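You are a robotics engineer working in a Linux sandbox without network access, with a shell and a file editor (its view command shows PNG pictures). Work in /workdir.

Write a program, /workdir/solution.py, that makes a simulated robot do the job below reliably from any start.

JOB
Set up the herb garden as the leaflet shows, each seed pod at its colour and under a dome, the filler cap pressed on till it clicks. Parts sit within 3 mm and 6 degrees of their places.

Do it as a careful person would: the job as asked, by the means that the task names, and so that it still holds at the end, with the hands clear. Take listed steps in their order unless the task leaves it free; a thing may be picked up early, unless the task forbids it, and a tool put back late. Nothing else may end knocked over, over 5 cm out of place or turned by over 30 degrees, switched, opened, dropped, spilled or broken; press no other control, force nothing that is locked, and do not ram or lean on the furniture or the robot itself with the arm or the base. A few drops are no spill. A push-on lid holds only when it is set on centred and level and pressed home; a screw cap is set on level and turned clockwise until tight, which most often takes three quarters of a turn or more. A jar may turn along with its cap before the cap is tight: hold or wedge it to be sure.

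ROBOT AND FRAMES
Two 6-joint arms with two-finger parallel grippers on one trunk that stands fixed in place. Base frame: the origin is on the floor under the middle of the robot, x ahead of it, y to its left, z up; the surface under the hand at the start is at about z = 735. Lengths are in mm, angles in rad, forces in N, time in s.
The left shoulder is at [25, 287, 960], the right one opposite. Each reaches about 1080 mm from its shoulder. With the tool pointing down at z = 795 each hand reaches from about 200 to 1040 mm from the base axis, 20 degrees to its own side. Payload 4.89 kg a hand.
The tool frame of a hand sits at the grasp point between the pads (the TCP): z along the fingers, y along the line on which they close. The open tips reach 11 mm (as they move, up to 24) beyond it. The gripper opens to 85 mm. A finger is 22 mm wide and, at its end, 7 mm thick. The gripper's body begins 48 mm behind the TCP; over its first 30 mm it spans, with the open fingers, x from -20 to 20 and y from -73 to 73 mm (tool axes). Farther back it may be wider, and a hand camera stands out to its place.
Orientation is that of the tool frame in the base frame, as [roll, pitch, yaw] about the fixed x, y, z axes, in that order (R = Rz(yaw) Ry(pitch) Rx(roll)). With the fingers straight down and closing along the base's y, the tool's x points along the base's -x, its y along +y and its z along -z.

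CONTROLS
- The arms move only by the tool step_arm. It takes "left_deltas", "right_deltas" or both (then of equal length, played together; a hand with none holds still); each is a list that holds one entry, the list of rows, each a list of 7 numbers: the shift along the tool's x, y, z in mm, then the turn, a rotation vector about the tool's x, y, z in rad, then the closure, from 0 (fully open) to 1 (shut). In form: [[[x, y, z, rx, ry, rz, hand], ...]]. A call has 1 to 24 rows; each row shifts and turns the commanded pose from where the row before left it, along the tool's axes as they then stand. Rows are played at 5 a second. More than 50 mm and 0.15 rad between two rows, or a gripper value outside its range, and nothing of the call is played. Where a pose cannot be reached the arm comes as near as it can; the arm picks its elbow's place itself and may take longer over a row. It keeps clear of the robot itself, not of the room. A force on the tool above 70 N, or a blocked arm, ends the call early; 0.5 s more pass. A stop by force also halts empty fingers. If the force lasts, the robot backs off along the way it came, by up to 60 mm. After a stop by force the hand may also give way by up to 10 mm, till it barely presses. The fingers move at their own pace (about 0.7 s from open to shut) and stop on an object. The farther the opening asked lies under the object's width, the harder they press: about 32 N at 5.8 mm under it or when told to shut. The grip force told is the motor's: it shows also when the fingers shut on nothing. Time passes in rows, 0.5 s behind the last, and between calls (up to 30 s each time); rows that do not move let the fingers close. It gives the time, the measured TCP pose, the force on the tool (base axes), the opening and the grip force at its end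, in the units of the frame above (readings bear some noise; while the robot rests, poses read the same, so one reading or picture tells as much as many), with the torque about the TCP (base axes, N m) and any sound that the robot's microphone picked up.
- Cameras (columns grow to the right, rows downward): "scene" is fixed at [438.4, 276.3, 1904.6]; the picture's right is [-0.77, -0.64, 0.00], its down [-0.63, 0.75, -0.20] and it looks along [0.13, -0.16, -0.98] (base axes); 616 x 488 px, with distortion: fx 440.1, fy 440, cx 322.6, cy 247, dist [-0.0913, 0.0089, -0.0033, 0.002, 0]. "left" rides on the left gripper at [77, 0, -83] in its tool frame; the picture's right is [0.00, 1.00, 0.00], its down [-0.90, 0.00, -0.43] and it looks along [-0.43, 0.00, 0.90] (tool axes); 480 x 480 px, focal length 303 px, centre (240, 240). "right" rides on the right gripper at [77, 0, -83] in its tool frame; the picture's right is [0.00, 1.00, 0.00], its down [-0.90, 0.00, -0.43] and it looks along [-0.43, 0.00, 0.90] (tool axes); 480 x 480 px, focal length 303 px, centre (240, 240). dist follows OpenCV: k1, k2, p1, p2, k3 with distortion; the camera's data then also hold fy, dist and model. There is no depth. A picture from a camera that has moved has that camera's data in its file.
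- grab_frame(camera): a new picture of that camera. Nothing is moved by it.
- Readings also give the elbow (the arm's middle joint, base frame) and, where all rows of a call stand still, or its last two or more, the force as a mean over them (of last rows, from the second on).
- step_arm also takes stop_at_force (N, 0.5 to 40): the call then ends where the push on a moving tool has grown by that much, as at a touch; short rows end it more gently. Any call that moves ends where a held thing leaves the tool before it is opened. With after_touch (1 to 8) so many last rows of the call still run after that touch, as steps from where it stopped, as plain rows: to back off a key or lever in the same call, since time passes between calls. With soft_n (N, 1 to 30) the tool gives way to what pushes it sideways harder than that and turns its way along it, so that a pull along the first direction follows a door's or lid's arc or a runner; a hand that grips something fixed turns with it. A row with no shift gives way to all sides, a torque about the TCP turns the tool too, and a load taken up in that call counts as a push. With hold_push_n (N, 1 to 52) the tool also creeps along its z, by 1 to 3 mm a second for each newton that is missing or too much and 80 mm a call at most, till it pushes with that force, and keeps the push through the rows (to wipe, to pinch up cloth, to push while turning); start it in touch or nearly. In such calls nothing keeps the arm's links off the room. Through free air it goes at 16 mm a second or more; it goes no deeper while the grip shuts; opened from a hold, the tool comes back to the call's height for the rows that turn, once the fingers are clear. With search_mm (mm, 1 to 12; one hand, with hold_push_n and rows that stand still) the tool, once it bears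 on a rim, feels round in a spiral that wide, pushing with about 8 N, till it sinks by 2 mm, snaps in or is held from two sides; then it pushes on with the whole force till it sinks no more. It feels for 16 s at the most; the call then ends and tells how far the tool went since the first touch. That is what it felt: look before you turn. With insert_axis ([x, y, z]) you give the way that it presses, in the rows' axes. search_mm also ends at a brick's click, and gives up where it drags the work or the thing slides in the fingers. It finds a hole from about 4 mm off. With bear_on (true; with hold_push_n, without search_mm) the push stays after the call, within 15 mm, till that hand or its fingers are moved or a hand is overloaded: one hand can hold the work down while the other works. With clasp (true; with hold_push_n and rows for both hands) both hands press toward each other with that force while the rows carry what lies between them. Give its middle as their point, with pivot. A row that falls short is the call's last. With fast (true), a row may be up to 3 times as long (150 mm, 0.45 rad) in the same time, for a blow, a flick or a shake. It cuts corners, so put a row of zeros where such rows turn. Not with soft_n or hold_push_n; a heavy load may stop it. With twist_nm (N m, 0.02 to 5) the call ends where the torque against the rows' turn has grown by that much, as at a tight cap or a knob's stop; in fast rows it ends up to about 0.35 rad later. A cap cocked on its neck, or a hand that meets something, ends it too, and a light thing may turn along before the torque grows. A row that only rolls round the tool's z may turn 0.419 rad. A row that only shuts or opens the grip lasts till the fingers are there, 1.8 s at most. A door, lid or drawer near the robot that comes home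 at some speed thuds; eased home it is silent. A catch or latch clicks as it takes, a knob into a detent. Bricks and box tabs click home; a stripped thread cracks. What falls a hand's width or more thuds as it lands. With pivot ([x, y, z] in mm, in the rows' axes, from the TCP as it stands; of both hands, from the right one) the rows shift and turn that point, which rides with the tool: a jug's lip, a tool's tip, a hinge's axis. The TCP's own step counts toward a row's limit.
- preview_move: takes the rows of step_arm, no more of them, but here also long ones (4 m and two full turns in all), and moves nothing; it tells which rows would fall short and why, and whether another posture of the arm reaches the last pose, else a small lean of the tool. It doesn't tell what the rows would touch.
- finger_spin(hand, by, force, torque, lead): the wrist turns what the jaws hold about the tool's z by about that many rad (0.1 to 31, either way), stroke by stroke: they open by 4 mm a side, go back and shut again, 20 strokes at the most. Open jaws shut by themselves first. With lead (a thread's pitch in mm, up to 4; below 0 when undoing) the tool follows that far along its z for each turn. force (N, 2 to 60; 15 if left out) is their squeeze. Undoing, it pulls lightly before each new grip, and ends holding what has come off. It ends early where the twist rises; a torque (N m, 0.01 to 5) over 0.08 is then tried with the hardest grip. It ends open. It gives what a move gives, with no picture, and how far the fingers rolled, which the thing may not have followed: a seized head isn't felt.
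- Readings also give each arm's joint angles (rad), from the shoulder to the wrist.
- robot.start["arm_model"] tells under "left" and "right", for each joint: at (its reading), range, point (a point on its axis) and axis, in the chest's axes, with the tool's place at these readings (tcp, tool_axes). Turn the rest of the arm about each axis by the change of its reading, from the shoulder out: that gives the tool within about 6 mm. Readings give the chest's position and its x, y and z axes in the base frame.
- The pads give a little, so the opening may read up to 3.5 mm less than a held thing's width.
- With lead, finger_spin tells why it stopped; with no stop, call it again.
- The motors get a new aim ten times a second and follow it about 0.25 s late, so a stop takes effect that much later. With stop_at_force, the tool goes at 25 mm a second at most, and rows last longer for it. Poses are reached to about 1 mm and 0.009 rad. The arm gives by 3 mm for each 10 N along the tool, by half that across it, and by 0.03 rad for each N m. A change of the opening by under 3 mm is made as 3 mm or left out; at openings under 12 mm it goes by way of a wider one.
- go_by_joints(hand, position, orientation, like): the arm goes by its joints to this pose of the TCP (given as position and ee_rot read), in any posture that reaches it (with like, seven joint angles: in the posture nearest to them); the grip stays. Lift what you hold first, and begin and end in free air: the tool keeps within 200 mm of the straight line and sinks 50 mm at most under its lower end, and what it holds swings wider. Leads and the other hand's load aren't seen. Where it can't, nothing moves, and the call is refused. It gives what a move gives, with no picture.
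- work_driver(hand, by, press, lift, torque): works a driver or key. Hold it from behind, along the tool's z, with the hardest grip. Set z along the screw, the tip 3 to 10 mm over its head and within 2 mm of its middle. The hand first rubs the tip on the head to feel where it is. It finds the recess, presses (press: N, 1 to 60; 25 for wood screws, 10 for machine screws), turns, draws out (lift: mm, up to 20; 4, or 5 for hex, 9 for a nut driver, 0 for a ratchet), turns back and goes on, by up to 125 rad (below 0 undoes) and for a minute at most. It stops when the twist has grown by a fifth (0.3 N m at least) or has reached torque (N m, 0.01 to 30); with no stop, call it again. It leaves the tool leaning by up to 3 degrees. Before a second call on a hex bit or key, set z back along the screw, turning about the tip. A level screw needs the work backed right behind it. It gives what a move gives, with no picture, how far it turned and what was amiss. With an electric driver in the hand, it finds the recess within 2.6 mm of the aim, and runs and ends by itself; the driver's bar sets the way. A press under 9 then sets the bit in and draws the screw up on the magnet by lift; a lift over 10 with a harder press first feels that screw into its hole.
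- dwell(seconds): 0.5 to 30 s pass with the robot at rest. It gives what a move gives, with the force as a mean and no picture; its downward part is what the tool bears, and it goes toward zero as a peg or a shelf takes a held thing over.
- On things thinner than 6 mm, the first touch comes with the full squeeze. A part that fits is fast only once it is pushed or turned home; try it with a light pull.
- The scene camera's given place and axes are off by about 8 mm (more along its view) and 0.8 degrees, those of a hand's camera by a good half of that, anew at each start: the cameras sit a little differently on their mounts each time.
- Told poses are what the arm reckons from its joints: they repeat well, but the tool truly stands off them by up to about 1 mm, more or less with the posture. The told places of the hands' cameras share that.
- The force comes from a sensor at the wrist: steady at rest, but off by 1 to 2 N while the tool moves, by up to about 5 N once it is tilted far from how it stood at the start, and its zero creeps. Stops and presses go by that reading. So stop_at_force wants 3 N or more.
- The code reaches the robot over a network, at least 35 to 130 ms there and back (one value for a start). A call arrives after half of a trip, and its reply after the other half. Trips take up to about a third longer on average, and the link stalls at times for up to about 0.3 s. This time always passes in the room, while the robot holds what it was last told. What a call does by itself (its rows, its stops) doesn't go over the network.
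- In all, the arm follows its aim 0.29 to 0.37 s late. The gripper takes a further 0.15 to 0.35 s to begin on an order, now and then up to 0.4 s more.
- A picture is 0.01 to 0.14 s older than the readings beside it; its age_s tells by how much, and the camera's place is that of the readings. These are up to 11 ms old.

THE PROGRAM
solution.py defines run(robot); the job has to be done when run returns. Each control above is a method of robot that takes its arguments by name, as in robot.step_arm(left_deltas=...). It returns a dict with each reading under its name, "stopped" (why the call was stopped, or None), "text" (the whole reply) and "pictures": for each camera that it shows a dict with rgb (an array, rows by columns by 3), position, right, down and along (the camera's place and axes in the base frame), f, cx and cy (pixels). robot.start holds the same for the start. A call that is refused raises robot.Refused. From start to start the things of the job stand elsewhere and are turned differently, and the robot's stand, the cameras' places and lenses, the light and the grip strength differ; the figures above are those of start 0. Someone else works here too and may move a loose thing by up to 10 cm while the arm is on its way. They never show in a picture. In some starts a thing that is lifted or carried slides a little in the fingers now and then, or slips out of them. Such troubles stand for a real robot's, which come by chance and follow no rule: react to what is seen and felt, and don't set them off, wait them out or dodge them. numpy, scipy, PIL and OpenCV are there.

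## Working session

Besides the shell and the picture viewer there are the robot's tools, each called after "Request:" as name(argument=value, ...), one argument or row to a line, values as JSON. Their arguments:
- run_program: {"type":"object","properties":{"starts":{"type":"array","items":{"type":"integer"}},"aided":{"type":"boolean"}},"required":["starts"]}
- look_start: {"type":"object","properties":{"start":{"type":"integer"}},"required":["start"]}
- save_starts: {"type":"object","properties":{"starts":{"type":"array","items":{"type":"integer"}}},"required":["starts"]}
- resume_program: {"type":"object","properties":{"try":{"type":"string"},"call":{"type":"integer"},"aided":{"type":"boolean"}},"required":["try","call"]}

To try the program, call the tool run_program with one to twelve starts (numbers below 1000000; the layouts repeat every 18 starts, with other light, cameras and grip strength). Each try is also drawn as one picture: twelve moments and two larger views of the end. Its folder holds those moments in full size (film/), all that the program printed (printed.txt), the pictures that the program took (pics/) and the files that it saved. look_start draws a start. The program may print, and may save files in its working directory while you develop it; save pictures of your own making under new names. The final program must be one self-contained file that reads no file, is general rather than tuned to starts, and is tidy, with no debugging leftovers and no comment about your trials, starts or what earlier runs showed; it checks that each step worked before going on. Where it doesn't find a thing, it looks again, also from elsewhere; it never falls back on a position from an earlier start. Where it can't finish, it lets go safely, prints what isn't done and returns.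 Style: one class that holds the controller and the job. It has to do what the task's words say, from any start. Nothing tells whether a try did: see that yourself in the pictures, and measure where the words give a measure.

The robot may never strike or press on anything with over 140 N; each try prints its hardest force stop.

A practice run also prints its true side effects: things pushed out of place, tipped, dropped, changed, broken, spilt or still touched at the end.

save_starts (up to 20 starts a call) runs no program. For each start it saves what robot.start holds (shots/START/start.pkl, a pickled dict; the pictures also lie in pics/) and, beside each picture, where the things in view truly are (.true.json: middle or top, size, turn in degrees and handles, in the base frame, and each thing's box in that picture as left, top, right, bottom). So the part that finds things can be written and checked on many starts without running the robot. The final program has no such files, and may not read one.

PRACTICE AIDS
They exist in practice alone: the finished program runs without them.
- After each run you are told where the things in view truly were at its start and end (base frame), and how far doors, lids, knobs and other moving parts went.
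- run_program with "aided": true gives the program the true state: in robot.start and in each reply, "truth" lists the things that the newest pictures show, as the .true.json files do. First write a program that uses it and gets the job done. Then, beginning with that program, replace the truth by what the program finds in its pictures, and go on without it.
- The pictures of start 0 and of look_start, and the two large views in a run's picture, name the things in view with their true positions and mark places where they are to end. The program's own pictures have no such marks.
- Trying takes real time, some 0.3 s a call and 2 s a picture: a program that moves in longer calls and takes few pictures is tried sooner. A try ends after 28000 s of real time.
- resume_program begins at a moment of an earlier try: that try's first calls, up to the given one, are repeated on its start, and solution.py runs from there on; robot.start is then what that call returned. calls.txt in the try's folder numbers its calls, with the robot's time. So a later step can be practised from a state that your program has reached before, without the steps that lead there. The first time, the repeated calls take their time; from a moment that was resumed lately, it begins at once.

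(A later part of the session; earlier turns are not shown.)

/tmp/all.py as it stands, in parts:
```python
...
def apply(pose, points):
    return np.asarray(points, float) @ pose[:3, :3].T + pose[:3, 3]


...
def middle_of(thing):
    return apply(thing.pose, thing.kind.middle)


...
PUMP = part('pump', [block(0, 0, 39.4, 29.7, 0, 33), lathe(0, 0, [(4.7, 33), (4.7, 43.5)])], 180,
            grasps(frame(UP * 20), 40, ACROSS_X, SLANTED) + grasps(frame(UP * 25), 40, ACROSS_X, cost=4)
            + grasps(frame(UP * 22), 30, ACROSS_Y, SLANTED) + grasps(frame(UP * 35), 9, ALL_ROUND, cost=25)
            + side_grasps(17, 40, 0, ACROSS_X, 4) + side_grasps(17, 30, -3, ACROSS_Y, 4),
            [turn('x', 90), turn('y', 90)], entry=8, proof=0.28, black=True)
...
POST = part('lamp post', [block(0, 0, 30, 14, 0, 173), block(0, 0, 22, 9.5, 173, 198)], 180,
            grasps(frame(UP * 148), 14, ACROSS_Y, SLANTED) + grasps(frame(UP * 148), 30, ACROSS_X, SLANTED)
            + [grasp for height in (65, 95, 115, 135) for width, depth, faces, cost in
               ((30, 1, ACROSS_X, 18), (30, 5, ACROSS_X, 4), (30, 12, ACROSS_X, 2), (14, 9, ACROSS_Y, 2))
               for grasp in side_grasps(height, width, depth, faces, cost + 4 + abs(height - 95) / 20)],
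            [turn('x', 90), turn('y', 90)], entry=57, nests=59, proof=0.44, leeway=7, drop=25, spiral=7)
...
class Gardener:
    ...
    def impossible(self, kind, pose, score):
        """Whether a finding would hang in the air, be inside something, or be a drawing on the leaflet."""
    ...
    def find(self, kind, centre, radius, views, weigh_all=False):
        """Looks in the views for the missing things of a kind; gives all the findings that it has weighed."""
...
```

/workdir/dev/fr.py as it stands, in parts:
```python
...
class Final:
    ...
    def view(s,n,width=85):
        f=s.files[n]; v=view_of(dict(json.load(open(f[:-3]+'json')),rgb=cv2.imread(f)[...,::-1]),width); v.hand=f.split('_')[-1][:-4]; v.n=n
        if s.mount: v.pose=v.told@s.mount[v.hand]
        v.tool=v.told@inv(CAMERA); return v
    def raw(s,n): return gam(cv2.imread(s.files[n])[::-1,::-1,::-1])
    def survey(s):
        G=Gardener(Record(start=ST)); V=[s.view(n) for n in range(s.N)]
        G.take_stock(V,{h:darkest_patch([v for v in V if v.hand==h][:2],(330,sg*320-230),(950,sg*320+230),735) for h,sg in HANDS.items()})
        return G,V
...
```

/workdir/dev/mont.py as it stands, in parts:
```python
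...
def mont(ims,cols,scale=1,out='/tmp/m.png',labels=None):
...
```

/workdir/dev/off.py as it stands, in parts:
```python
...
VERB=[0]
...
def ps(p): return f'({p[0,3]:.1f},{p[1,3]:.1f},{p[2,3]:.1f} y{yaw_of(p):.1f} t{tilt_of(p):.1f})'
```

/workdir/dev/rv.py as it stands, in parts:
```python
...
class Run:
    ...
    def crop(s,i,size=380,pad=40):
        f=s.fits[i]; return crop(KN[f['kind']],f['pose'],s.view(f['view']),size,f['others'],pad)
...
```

View /tmp/m.png

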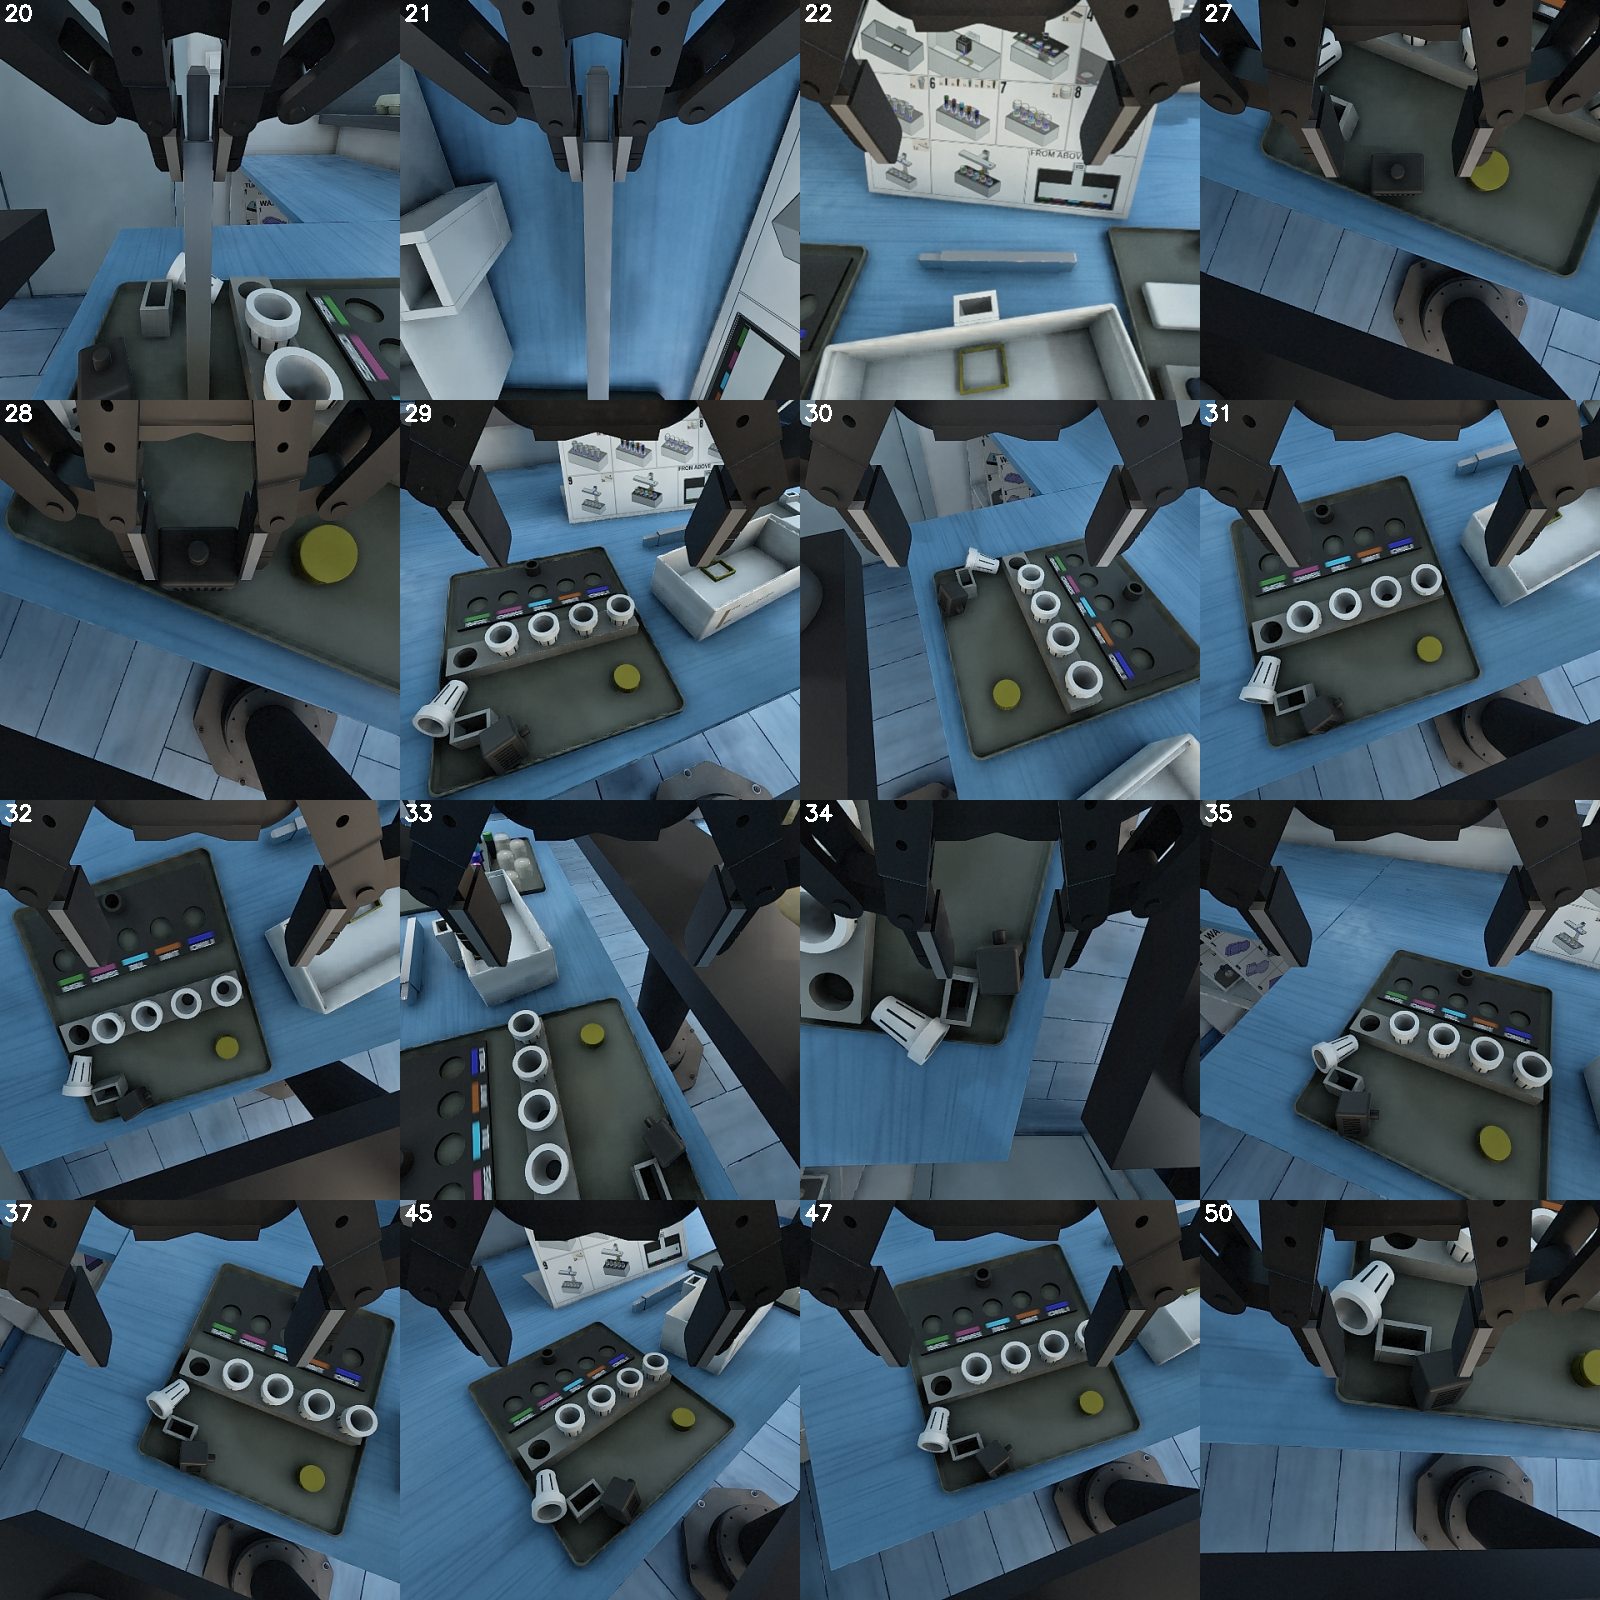

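```bash
cd /workdir/dev; cat > a.py <<'E'
from fr import *
R=Final('047_start93'); G,V=R.survey(); VERB[0]=1
pump=[t for t in G.things if t.kind is PUMP][0]; post=[t for t in G.things if t.kind is POST][0]
print(ps(pump.pose), ps(post.pose) if post.pose is not None else None); c=middle_of(pump); post.pose=None
pickle.dump([(t.pose) for t in G.things],open('/tmp/p93.pkl','wb'))
ims=[]
for a in (29,35,40,45):
    pump.pose=None; W=[R.view(n) for n in range(a,a+5)]
    t=time.time(); F=G.find(PUMP,c,130,W); print(a,time.time()-t)
    F=sorted(F,key=lambda f:-f.score)[:5]
    for f in F: print('   ',ps(f.pose),apply(f.pose,PUMP.middle).round(1),round(f.score,2),G.impossible(PUMP,f.pose,f.score) if pump.pose is None else '')
    ims+=[crop(PUMP,F[0].pose,v,300) for v in W]
mont(ims,5) if 0 else cv2.imwrite('/tmp/m.png',np.vstack([np.hstack(ims[i:i+5]) for i in range(0,20,5)])[...,::-1])
E
timeout 500 python a.py
```

```text
(296.9,338.8,739.4 y110.1 t0.0) (357.3,348.6,739.4 y86.9 t0.0)
   not found pump [('(310.8,415.3,753.0 y-93.3 t81.6)', np.float64(0.28)), ('(295.3,382.5,739.4 y12.6 t0.0)', np.float64(0.18))]
29 18.517014503479004
    (320.8,389.7,755.9 y20.0 t89.6) [321.5 411.4 756.1] 0.33 True
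    (310.8,415.3,753.0 y-93.3 t81.6) [289.3 416.6 756.2] 0.28 False
    (318.4,385.8,758.5 y61.3 t94.5) [296.8 383.9 756.8] 0.26 True
    (414.9,423.3,728.0 y-2.6 t0.0) [414.9 423.3 749.7] 0.25 True
    (321.6,409.6,739.4 y87.5 t0.0) [321.6 409.6 761.1] 0.23 True
   found pump (291.0,396.3,762.7 y-168.8 t91.8) 0.52
35 12.530119180679321
    (415.4,407.1,742.9 y177.5 t84.9) [416.3 428.7 744.8] 0.52 
    (291.0,396.3,762.7 y-168.8 t91.8) [297.8 375.6 762. ] 0.52 
    (310.6,433.1,735.6 y-94.1 t87.7) [289.  434.7 736.5] 0.38 
    (276.5,421.6,743.7 y86.6 t91.5) [298.2 420.3 743.1] 0.24 
    (425.4,266.5,759.6 y2.4 t93.9) [412.3 249.2 758.1] 0.23 
   found pump (293.8,397.1,758.9 y140.5 t95.6) 0.37
40 11.902483940124512
    (415.9,407.1,742.8 y178.1 t84.0) [416.6 428.8 745.1] 0.46 
    (312.6,431.7,744.5 y-96.9 t95.5) [291.1 434.3 742.4] 0.38 
    (293.8,397.1,758.9 y140.5 t95.6) [300.9 376.6 756.7] 0.37 
    (309.8,422.2,755.7 y-92.9 t79.5) [288.4 423.5 759.6] 0.28 
    (309.9,400.5,743.7 y-103.5 t93.5) [288.8 405.7 742.3] 0.27 
   found pump (310.4,411.8,751.3 y-138.6 t85.3) 0.3
45 19.36842370033264
    (415.7,407.2,742.5 y178.0 t84.4) [416.4 428.9 744.7] 0.49 
    (310.5,434.8,734.1 y-91.5 t87.3) [288.8 435.4 735.1] 0.38 
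    (310.4,411.8,751.3 y-138.6 t85.3) [288.7 412.1 753.1] 0.3 
    (303.3,410.5,754.2 y87.5 t90.4) [325.  409.5 754. ] 0.29 
    (309.6,422.3,753.5 y-90.3 t80.3) [288.1 422.3 757.2] 0.28 
```

View /tmp/m.png

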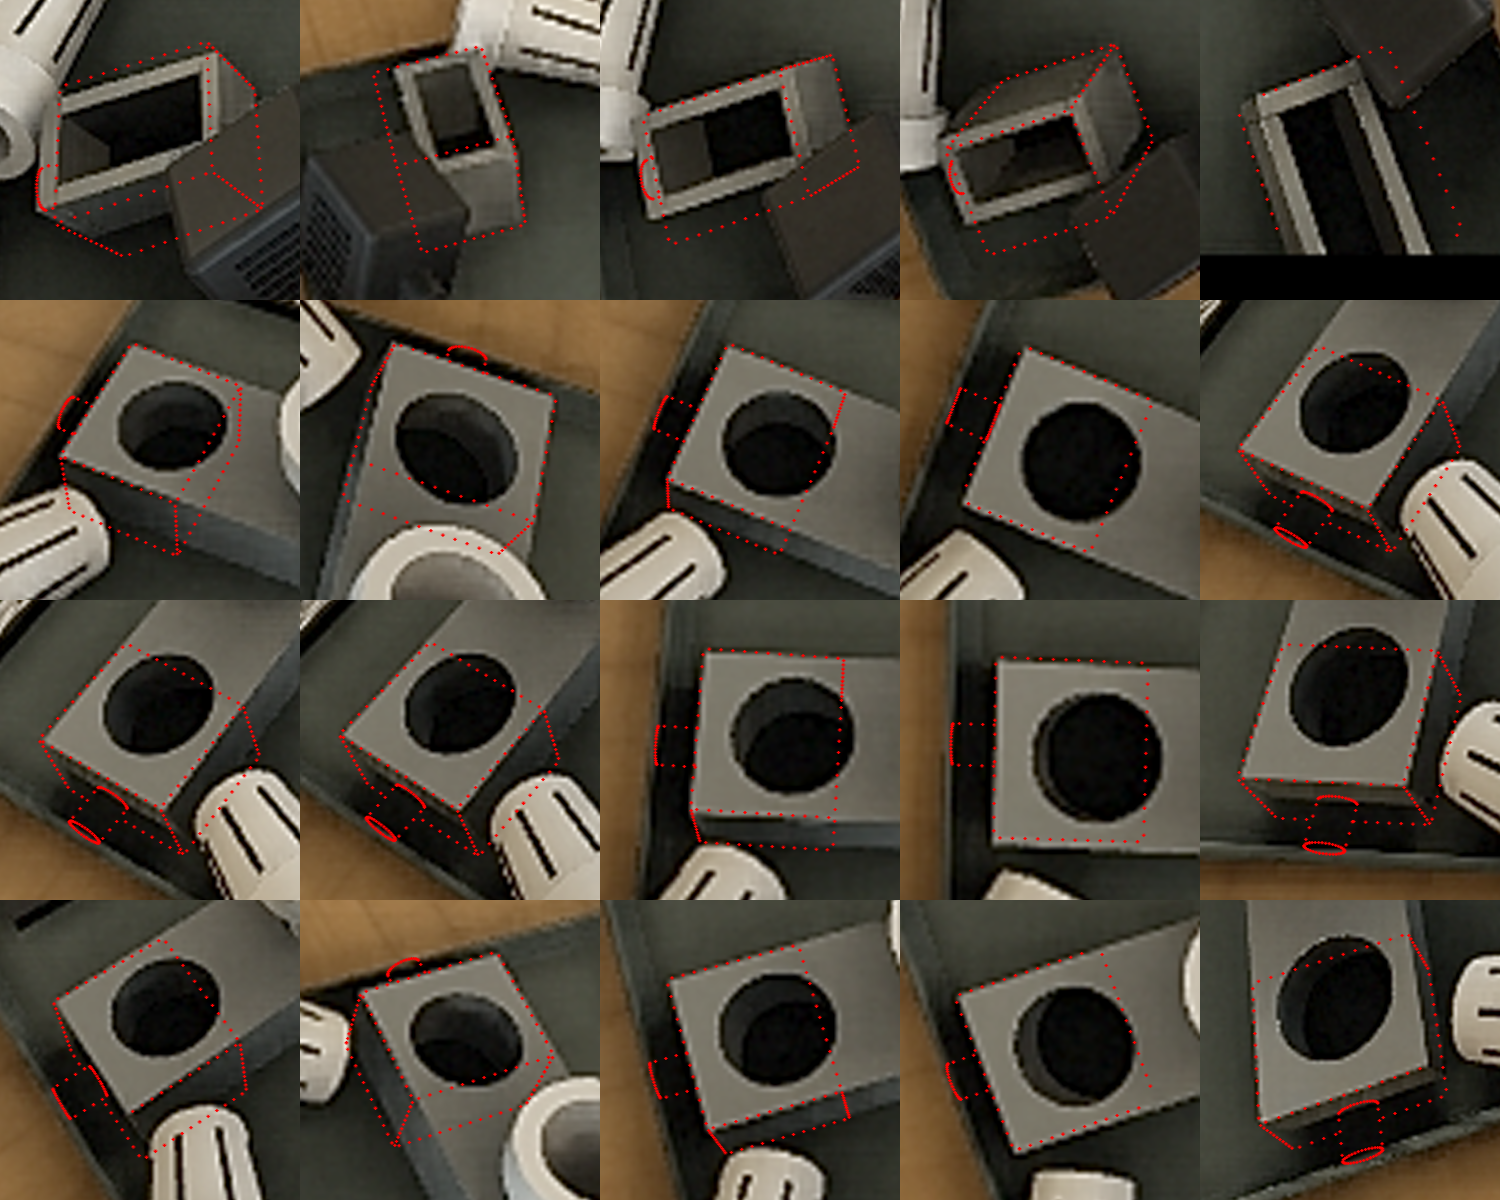

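```bash
cd /workdir/dev; cat src/60_plan.py
```

```text
    # ------------------------------------------------------------ planning

    def room(self, *without, also=()):
        """Everything that a hand has to keep clear of, as solids and as points on edges."""
        furniture = np.vstack([BEAM, self.board()])
        solids, points = [furniture, placed(TABLE_TOP, frame(UP * self.table))], [np.zeros((0, 3))]
        for thing in (*self.located(*without), *also):
            wobbly = thing in self.loose(POST) and tilt_of(thing.pose) < 20
            solids.append(placed(grown(thing.kind.solids, 3 * wobbly), thing.pose))
            points.append(apply(thing.pose, thing.kind.points))
        return Record(solids=np.vstack(solids), points=np.vstack(points), furniture=furniture)

    def way_out(self, thing, *without):
        """The least step aside after which a thing can be lifted past the others, or None if it is covered."""
        own, points = placed(thing.kind.solids, thing.pose), apply(thing.pose, thing.kind.points)
        others = [other for other in self.located(thing, *without) if other in self.loose()]
        solids = np.vstack([NOTHING, *(placed(other.kind.solids, other.pose) for other in others)])
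        edges = np.vstack([points[:0], *(apply(other.pose, other.kind.points) for other in others)])
        edges = edges[((edges > points.min(0) - 15) & (edges < points.max(0) + 15))[:, :2].all(1)]
        everything = self.room(thing, *without).solids

        def overlap(shift):
            return -min(distances(solids, points + shift, 0).min(), distances(own, edges - shift, 0).min(initial=0))

        for step in [np.zeros(3)] + [np.r_[size * way, 3] for size in (6, 12) for way in CIRCLE[::3]]:
            if step.any() and distances(everything, points + step, 0).min() < 0:
                continue
            if all(overlap(step + lift * UP) <= (0 if step.any() else 1.5) for lift in range(4, 80, 4)):
                return step
        return None

    def plan(self, thing, start, goal, *without):
        """The roomiest way to carry a thing from start to goal in one grasp; its cost is infinite if there is none."""
        kind, best, known = thing.kind, Record(cost=np.inf), {}
        aside = self.way_out(thing, *without) if start is thing.pose else np.zeros(3)
        if aside is None:
            return best
        rooms = [self.room(thing, *without, also=[Record(kind=kind, pose=pose)]) for pose in (start, goal)]
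        tops = [apply(pose, kind.points)[:, 2].max() for pose in (start, goal)]

        def stop(hand, tool, width, end):
            """At one end of the way: the cost, how far to open, and the shift that takes the open fingers clear."""
            key = (hand, width, end, np.round(tool + 1e-4, 2).astype(np.float32).tobytes())
            if key not in known:
                away = unit(UP - tool[2, 1] * tool[:3, 1]) * max(tops[end] - tool[2, 3] + 55, 60)
                missed = any(norm((pose - tool)[:2, 3]) < 60 and norm((pose - tool)[:3, :3]) < 0.4
                             for pose in self.out_of_reach[hand])
                cost, opening = strain(hand, tool) + 200 * missed, None
                if cost < np.inf:
                    crowds = {width + slack: crowding(hand, tool, width + slack, rooms[end]) for slack in (5, 9, 16)}
                    opening = min(crowds, key=crowds.get)
                    free = crowds[width + 5] < np.inf and all(
                        crowding(hand, frame(share * away) @ tool, opening, rooms[end]) < np.inf
                        for share in (0.15, 0.35, 0.6, 1))
                    cost += crowds[opening] if free else np.inf
                known[key] = Record(cost=cost, opening=opening, away=away)
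            return known[key]

        goals = np.array([goal @ turn('z', yaw) for yaw in range(0, 360, kind.period or 15)])
        nearer = min(HANDS, key=lambda hand: norm(self.trays[hand].last_seen - start[:3, 3]))
        options = [(grasp.cost + 25 * (hand != nearer), hand, grasp) for hand in HANDS for grasp in kind.grasps]
        if self.held and start is self.held.thing.pose:
            options = [(0, self.held.hand, Record(pose=inv(thing.in_hand), width=self.held.grasp.width))]
        bounds = [cost + strain(hand, start @ grasp.pose)
                  + leaning(min(goals @ grasp.pose, key=lambda tool: tool[2, 2])) for cost, hand, grasp in options]
        for index in np.argsort(bounds):
            cost, hand, grasp = options[index]
            if bounds[index] + 3 >= best.cost:
                break
            pick = stop(hand, start @ grasp.pose, grasp.width, 0)
            for end in goals if cost + pick.cost < best.cost else ():
                place = stop(hand, end @ grasp.pose, grasp.width, 1)
                if cost + pick.cost + place.cost < best.cost:
                    best = Record(cost=cost + pick.cost + place.cost, thing=thing, hand=hand, grasp=grasp,
                                  pick=pick, place=place, aside=aside, goal=end, step=None)
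        return best

    def free_spots(self, thing):
        """For each way in which a thing can rest, the best place on the table to put it down for a while."""
        kind, room = thing.kind, self.room(thing)
        hull = ConvexHull(room.points[::5, :2])
        spots = grid(np.arange(330, 900, 20), np.arange(-600, 600, 20), [self.table])
        solids = room.solids[room.solids[:, 2] > self.table]
        for pose in headings(kind, kind.lying + [frame()] * (kind is not POST), 45):
            corners = apply(pose, kind.middle + kind.size * grid((-0.5, 0.5), (-0.5, 0.5), (-0.5, -0.2, 0.2, 0.5)))
            points = (spots[:, None] + corners).reshape(-1, 3)
            on_table = (points[:, :2] @ hull.equations[:, :2].T + hull.equations[:, 2]).max(1) < 0
            space = (distances(solids, points, 70) * on_table).reshape(len(spots), -1).min(1)
            best = np.argmax(space - 0.05 * norm(spots - thing.pose[:3, 3], axis=1))
            if space[best] > 12:
                yield frame(spots[best]) @ pose

    def plan_parking(self, thing, *without):
        """The best move of a thing to a free spot, with the cost of its move from there to its seat added."""
        seat = self.seat(next(step for step in self.steps if step.kind is thing.kind and not step.part))
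        best = Record(cost=np.inf)
        for spot in self.free_spots(thing):
            move = self.plan(thing, thing.pose, spot, *without)
            if move.cost + EXTRA_MOVE < best.cost:
                move.cost += EXTRA_MOVE + min(self.plan(thing, spot, seat, *without).cost, LAST_RESORT + tilt_of(spot))
                best = min(best, move, key=cost_of)
        return best

    def parts_for(self, step):
        """The loose parts that would do for a step: for a seed pod, the one with the colour of its strip."""
        parts = [thing for thing in self.loose(step.kind) if thing.pose is not None]
        if step.kind is POD and parts:
            waiting = [other for other in self.steps if other.kind is POD and not other.part]
            likeness = np.array([[other.hue @ pod.hue for pod in parts] for other in waiting])
            parts = [parts[pod] for row, pod in zip(*linear_sum_assignment(-likeness)) if waiting[row] is step]
        return parts

    def next_move(self, step):
        """A move that does the step, or else one that prepares it: to get a better grasp or to make room."""
        seat, best = self.seat(step), Record(cost=np.inf)
        parts = sorted(self.parts_for(step), key=lambda thing: tilt_of(thing.pose))
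        if self.held:
            thing = self.held.thing
            if thing in parts and thing.misses < 2:
                best = self.plan(thing, thing.pose, seat)
                best.step = step
            return best if best.cost < np.inf else self.plan_parking(thing)
        for thing in parts:
            if best.cost > ROOMY / 2:
                best = min(best, self.plan(thing, thing.pose, seat), key=cost_of)
        best.step = step
        for thing in parts if best.cost > ROOMY else ():
            best = min(best, self.plan_parking(thing), key=cost_of)
            for other in self.located(thing):
                if other in self.loose() and distances(placed(other.kind.solids, other.pose),
                                                       apply(thing.pose, thing.kind.points), 80).min() < 80:
                    eased = self.plan(thing, thing.pose, seat, other).cost
                    if min(eased, best.cost) > LAST_RESORT:
                        eased = self.plan_parking(thing, other).cost
                    if eased + EXTRA_MOVE < best.cost:
                        move = self.plan_parking(other)
                        move.cost += eased - EXTRA_MOVE
                        best = min(best, move, key=cost_of)
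        return best
```

```bash
cd /workdir/dev; cat > a.py <<'E'
from fr import *
ims=[]
for name,ns in (('047_start89',[49,50,51,53,56,57]),('047_start90',[121,122,123,124,125,129]),('047_start94',[20,21,22,24,28,29]),('047_start94',[31,35,42,43,44,46]),('047_start94',[88,89,90,92,95,96])):
  R=Final(name)
  for n in ns:
    im=cv2.resize(R.raw(n),(290,290),interpolation=cv2.INTER_AREA)[...,::-1].copy(); cv2.putText(im,name[-2:]+':'+str(n),(4,20),0,.7,(255,255,255),2); ims.append(im)
cv2.imwrite('/tmp/m.png',np.vstack([np.hstack(ims[i:i+6]) for i in range(0,30,6)]))
E
python a.py; cat src/40_move.py | head -150
```

```text
class Gardener:
    """Drives the robot, keeps track of the parts and puts them together."""

    def __init__(self, robot):
        self.robot, self.reading, self.heard = robot, robot.start, ''
        self.aim = {hand: self.measured(hand) for hand in HANDS}
        self.opening = dict.fromkeys(HANDS, WIDE_OPEN)
        self.mount = dict.fromkeys(HANDS, frame())
        self.table = 735.0
        self.steps = leaflet_steps()
        self.things = [Record(kind=kind, pose=None, last_seen=None, sought_at=None, misses=0)
                       for kind in (*TRAYS.values(), TANK, LEAFLET, *(step.kind for step in self.steps))]
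        self.trays, self.tank, self.leaflet = dict(zip(TRAYS, self.things)), *self.things[2:4]
        self.out_of_reach = {hand: [] for hand in HANDS}
        self.held = None
        self.inspected = None

    # ------------------------------------------------------------ moving

    def measured(self, hand):
        axes = Rotation.from_euler('xyz', self.reading[hand + '_ee_rot']).as_matrix()
        return frame(self.reading[hand + '_position'], axes)

    def width(self, hand):
        return self.reading[hand + '_grip_width']

    def force(self, hand):
        return np.array(self.reading[hand + '_contact_force'])

    def load(self, hand):
        """The thing that a hand holds, if any."""
        return self.held.thing if self.held and self.held.hand == hand else None

    def play(self, hand, rows, **options):
        """Plays rows of shifts and turns; tells whether they ran to their end."""
        rows = [[*row, 1 - self.opening[hand] / WIDE_OPEN] for row in np.asarray(rows).tolist()]
        for first in range(0, len(rows), 24):
            try:
                self.reading = self.robot.step_arm(**{hand + '_deltas': [rows[first:first + 24]]}, **options)
            except self.robot.Refused as refusal:
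                raise Mishap(f'a move was refused: {refusal}') from refusal
            self.heard += str(self.reading.get('heard') or '')
            if self.reading['stopped'] or self.fell_short():
                if 'changed by as much' not in str(self.reading['stopped']): log('   stop:', str(self.reading['stopped'])[:200], self.force(hand))  #D
                return False
        return True

    def fell_short(self):
        return 'out of reach' in self.reading['text']

    def move(self, hand, *goals, stride=45, **options):
        """Moves through the poses and comes to rest; tells whether the hand got there."""
        legs = [path(hand, start, end, stride) for start, end in zip((self.aim[hand], *goals), goals)]
        poses = np.vstack([[self.aim[hand]], *legs, [goals[-1]] * 2])
        drift = 6 + 0.025 * spacing(self.aim[hand], goals[-1])
        arrived = (self.play(hand, rows_along(poses), **options)
                   and spacing(self.measured(hand), goals[-1]) < drift + 0.4 * norm(self.force(hand)))
        self.aim[hand] = goals[-1] if arrived else self.measured(hand)
        if not arrived and not self.reading['stopped']: log('   SHORT', ps(goals[-1]), ps(self.aim[hand]), [l for l in self.reading['text'].split('\n') if 'reach' in l])  #D
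        if self.fell_short() and spacing(self.aim[hand], goals[-1]) < 200:
            self.out_of_reach[hand].append(goals[-1])
        if self.load(hand):
            self.check_grip(settle=not arrived)
        return arrived

    def set_fingers(self, hand, opening):
        self.opening[hand] = float(np.clip(opening, 0, WIDE_OPEN))
        self.play(hand, np.zeros((4, 6)))

    def gripping(self, hand):
        return self.width(hand) > 3 and self.reading[hand + '_grasp_force'] > 4

    def check_grip(self, settle):
        """Keeps track of the held thing, or of where it fell from."""
        hand, thing = self.held.hand, self.held.thing
        thing.pose = self.measured(hand) @ thing.in_hand
        thing.last_seen = middle_of(thing)
        if settle:
            self.set_fingers(hand, self.opening[hand])
        if not self.gripping(hand):
            self.held = None
            self.lose(thing)
            self.move(hand, raised(self.aim[hand], max(self.table + 260 - self.aim[hand][2, 3], 20)), stride=20)
            raise Mishap(f'the {thing.kind.name} slipped out of the fingers')

    def travel(self, hand, goal, roughly=False):
        """Goes to a pose in free air, or roughly as near as the arm reaches, over whatever is in the way."""
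        start, load = self.aim[hand], self.load(hand)
        solids, points = self.room(load).solids, hand_shape(round(self.width(hand))).points[::3]
        if load:
            points = np.vstack([points, apply(load.in_hand, load.kind.points[::2])])

        def clearance(tool):
            return min(distances(solids, apply(tool, points), 18).min(),
                       distances(solids, arm(hand, tool).joints, 88).min() - 70)

        needed = min(clearance(start), clearance(goal)) - 1
        for level in np.arange(min(start[2, 3], goal[2, 3], self.table + 400), self.table + 480, 20):
            out, back = (raised(pose, max(level - pose[2, 3], 0)) for pose in (start, goal))
            if all(clearance(tool) > needed for tool in sweep(hand, out, back, 2 * len(path(hand, out, back, 35)))):
                break
        if not (self.move(hand, out, back, goal, stride=32 if load else 45) or roughly and self.fell_short()):
            raise Mishap(f'the {hand} hand was stopped on its way')

    def stand_aside(self, hand):
        """Lifts a hand away to its own side."""
        rest = tool_down((430, 560 * HANDS[hand], self.table + 440))
        if self.load(hand):
            x, y, _ = self.trays[hand].last_seen
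            rest = frame((0.8 * x, y + 120 * HANDS[hand], self.table + 330), self.aim[hand][:3, :3])
            rest = within_reach(hand, rest, rest[:3, 3])
        if spacing(self.aim[hand], rest) > 10:
            self.travel(hand, rest, roughly=True)

    def take_turn(self, hand):
        """Clears the table for one hand."""
        self.stand_aside(OTHER[hand])
```

View /tmp/m.png

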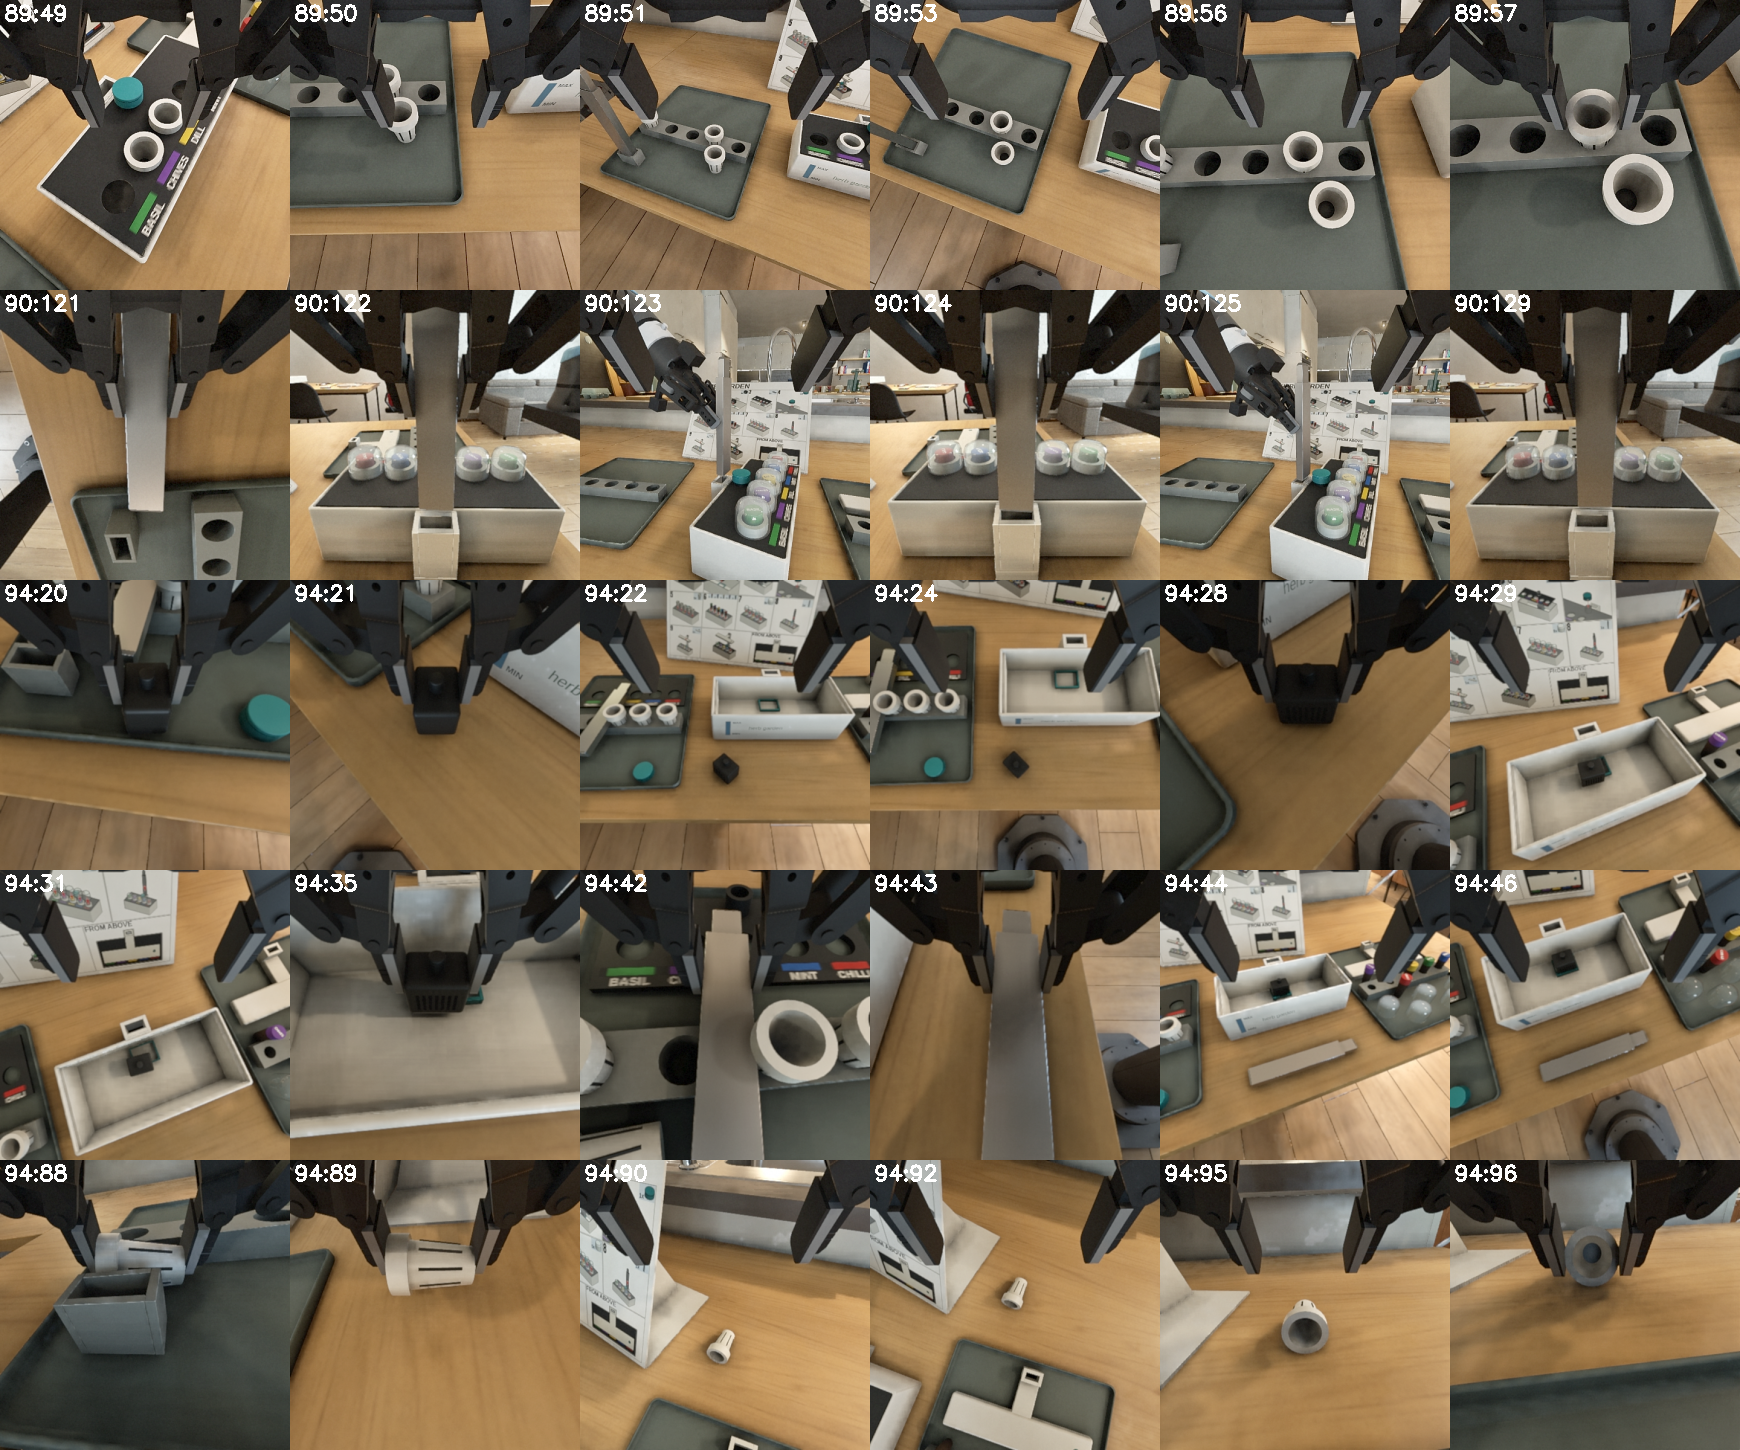

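```bash
cd /workdir/dev; cat src/20_robot.py
```

```text
# ---------------------------------------------------------------- the robot
WIDE_OPEN = 85
ROOMY, EXTRA_MOVE, LAST_RESORT = 36, 15, 1000
SHOULDER = np.array([60, 420, 960])
CAMERA = frame((77.3, 0.4, -83.4)) @ turn('y', -25.5) @ turn('z', 90)
CLEAR_SIGHT = np.array([-0.24, 0, 0.97])
ALL_SIDES = ((0, 15), (90, 10), (0, -12), (0, -33), (-90, 10))
THREE_SIDES = ((0, -33), (-80, 15), (0, 10))
TABLE_TOP = np.array([solid(0, 0, 4000, 4000, -100, 0)])
BEAM = np.array([solid(0, 0, 350, 960, 600, 800)])


def tip_reach(opening):
    """How far the fingertips stand beyond the TCP: they swing forward as they close."""
    return np.sqrt(57 ** 2 - (opening / 2 - 6.3) ** 2) - 33


@lru_cache(None)
def hand_shape(opening):
    """The gripper in the tool frame. Its body and camera are drawn a little too large."""
    tip = tip_reach(opening)
    fingers = [block(0, side * (opening + inner + outer) / 2, width, outer - inner, tip - back, tip - front)
               for width, inner, outer, back, front in ((22, 0, 8, 5, 0), (22, 0, 11, 10, 5), (22, 0, 13, 40, 10),
                                                        (30, 0, 24, 46, 40), (38, -4, 33, 70, 46)) for side in (-1, 1)]
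    fingers.append(block(0, 0, 40, 128 + opening / 5, -100, -48))
    body = [block(0, 0, 80, 80, -190, -90), block(70, 0, 72, 38, -130, -75), block(-43, 0, 32, 42, -130, -77)]
    return shape(fingers + body, fingers=grown(shape(fingers).solids, 1.5))


def open_pads():
    """The edges that the two wide-open finger pads show to the hand's camera, in the tool frame."""
    pieces = []
    for side in (-1, 1):
        ends = (((11, 44.13, -25.4), (11, 44.13, 6)), ((11, 49.31, -25.4), (11, 49.31, 6)),
                ((11, 45, -26.37), (11, 48.4, -26.37)), ((11, 45, 7.73), (11, 48.4, 7.73)),
                ((-11, 42.77, -25.4), (-11, 42.77, 6)), ((-6, 42.77, 11.2), (6, 42.77, 11.2)))
        for a, b in np.array(ends) * (1, side, 1):
            sight = unit(CAMERA[:3, 3] - (a + b) / 2)
            normal = unit(np.cross(sight, b - a))
            pieces.append(([], straight_edge(a, b, normal, np.cross(unit(b - a), normal), -1)))
    return shape(pieces)


def arm(hand, tool):
    """The arm's posture at a tool pose: the wrist's links, its roll, its stretch, and the space left to the robot."""
    side, wrist = HANDS[hand], apply(tool, (0, 0, -242))
    base = SHOULDER * (1, side, 1)
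    offset = wrist - base
    heading = np.arctan2(offset[1], offset[0]) + side * np.arcsin(134 / max(norm(offset[:2]), 134))
    out = np.array([np.cos(heading), np.sin(heading), 0])
    across = np.array([-out[1], out[0], 0])
    link = unit(np.cross(tool[:3, 2], across))
    offset -= 100 * link
    stretch = np.hypot(offset @ out, offset[2]) * (offset @ out > 40)
    space = min(stretch - 205, norm(apply(tool, CAMERA[:3, 3]) - base + 180 * side * across) - 140,
                norm(wrist[:2] - base[:2] * (1, -1)) - 330)
    return Record(link=link, roll=np.arctan2(link @ tool[:3, 1], -link @ tool[:3, 0]), stretch=stretch, space=space,
                  joints=wrist - np.outer((0, 50, 100, 100, 100), link) + np.outer((0, 0, 0, 65, 130), side * across))


def leaning(tool):
    lean = angle_between(tool[:3, 2], -UP)
    return (lean / 14) ** 2 if lean < 58 else np.inf


def strain(hand, tool):
    """How awkward a tool pose is for the arm; infinite where it is out of reach."""
    posture = arm(hand, tool)
    if posture.space < 0 or posture.stretch > 808 or abs(posture.roll) > 2.93:
        return np.inf
    return leaning(tool) + (posture.roll / 2) ** 2 + ((posture.stretch - 505) / 270) ** 12


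def sweep(hand, start, end, count):
    """Poses from start to end that keep clear of the robot; the wrist rolls the way round that its range allows."""
    first, last = arm(hand, start), arm(hand, end)
    poses = np.linspace(start, end, count + 1)
    for pose, (roll, space) in zip(poses, np.linspace((first.roll, first.space), (last.roll, last.space), count + 1)):
        z = pose[:3, 2] = unit(pose[:3, 2])
        while (posture := arm(hand, pose)).space < min(space, 70) - 1:
            pose[0, 3] += 1
        x = pose[:3, 0] = -posture.link * np.cos(roll) - np.cross(z, posture.link) * np.sin(roll)
        pose[:3, 1] = np.cross(z, x)
    return poses


def rows_along(poses):
    """The shifts and turns that lead from each pose to the next."""
    steps = inv(poses[:-1]) @ poses[1:]
    return np.c_[steps[:, :3, 3], Rotation.from_matrix(steps[:, :3, :3]).as_rotvec()]


def path(hand, start, end, stride):
    """The poses after start that lead to end in rows of at most stride mm."""
    count = 1
    while count < 400:
        poses = sweep(hand, start, end, count)
        rows = rows_along(poses)
        excess = max(norm(rows[:, :3], axis=1).max() / stride, norm(rows[:, 3:], axis=1).max() / 0.145)
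        if excess <= 1:
            return poses[1:]
        count = int(count * excess) + 1
    raise Mishap(f'the {hand} hand has no way there that keeps clear of the robot')


def within_reach(hand, tool, target):
    """The tool pose shifted along the line from shoulder to target till the arm is neither cramped nor stretched."""
    outward = unit(np.array([max(target[0] - SHOULDER[0], 200), target[1] - SHOULDER[1] * HANDS[hand], 0]))
    for _ in range(40):
        posture = arm(hand, tool)
        tool = frame(10 * outward * (int(posture.space < 30) - int(posture.stretch > 795))) @ tool
    return tool


def viewpoint(hand, target, distance, yaw, lean, lowest):
    """A tool pose within reach, no lower than lowest, from which the camera has the target clear of the fingers."""
    tool = tool_down((0, 0, 0), yaw, lean)
    sight, camera = apply(tool, CLEAR_SIGHT), apply(tool, CAMERA[:3, 3])
    distance = max(distance, (target[2] - camera[2] - lowest) / sight[2])
    tool[:3, 3] = target - distance * sight - camera
    return within_reach(hand, tool, target)


def footprint(hand, tool):
    """Points along an arm and its hand, seen from above."""
    shoulder = SHOULDER * (1, HANDS[hand], 1)
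    corners = np.vstack([shoulder, arm(hand, tool).joints[::-1], (tool @ CAMERA)[:3, 3], tool[:3, 3]])
    return np.linspace(corners[:-1, :2], corners[1:, :2], 10).reshape(-1, 2)


def crowding(hand, tool, opening, room):
    """How closely the hand comes to the solids and the edge points of a room; infinite where it would touch."""
    body = hand_shape(opening)
    points = apply(tool, body.points)
    close = room.points[((room.points > points.min(0) - 12) & (room.points < points.max(0) + 12)).all(1)]
    points = points[points[:, 2] < close[:, 2].max(initial=points[:, 2].min()) + 12]
    clearances = np.r_[gaps(nearby(room.solids, points, 12), points).min(1),
                       distances(placed(body.solids, tool), close, 12).min(initial=12),
                       distances(room.solids, arm(hand, tool).joints, 82).min() - 70,
                       distances(room.furniture, apply(tool, body.points[::9]), 32).min() - 20]
    return np.inf if clearances.min() < 0.8 else np.maximum(30 / clearances ** 2 - 0.2, 0).sum()


def side_viewpoint(holder, tool, target, lowest, room):
    """Where the free hand, clear of the other arm, sees a target across that one's line of sight; None if nowhere."""
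    hand, taken, found = OTHER[holder], footprint(holder, tool), [Record(pose=None, cost=60)]
    for yaw, lean, distance in grid(ALL_ROUND, (20, 35, 50), (360, 440)):
        pose = viewpoint(hand, target, distance, yaw, lean, lowest)
        sight, own_sight = (target - (each @ CAMERA)[:3, 3] for each in (pose, tool))
        clear = norm(footprint(hand, pose)[:, None] - taken, axis=2).min() > 170
        if clear and angle_between(sight, pose[:3, :3] @ CLEAR_SIGHT) < 8:
            alike = abs(unit(sight) @ unit(own_sight)) - abs(unit(sight) @ tool[:3, 1])
            cost = strain(hand, pose) + crowding(hand, pose, WIDE_OPEN, room) + 30 * alike + norm(sight) / 15
            found.append(Record(pose=pose, cost=cost))
    return min(found, key=cost_of).pose
```

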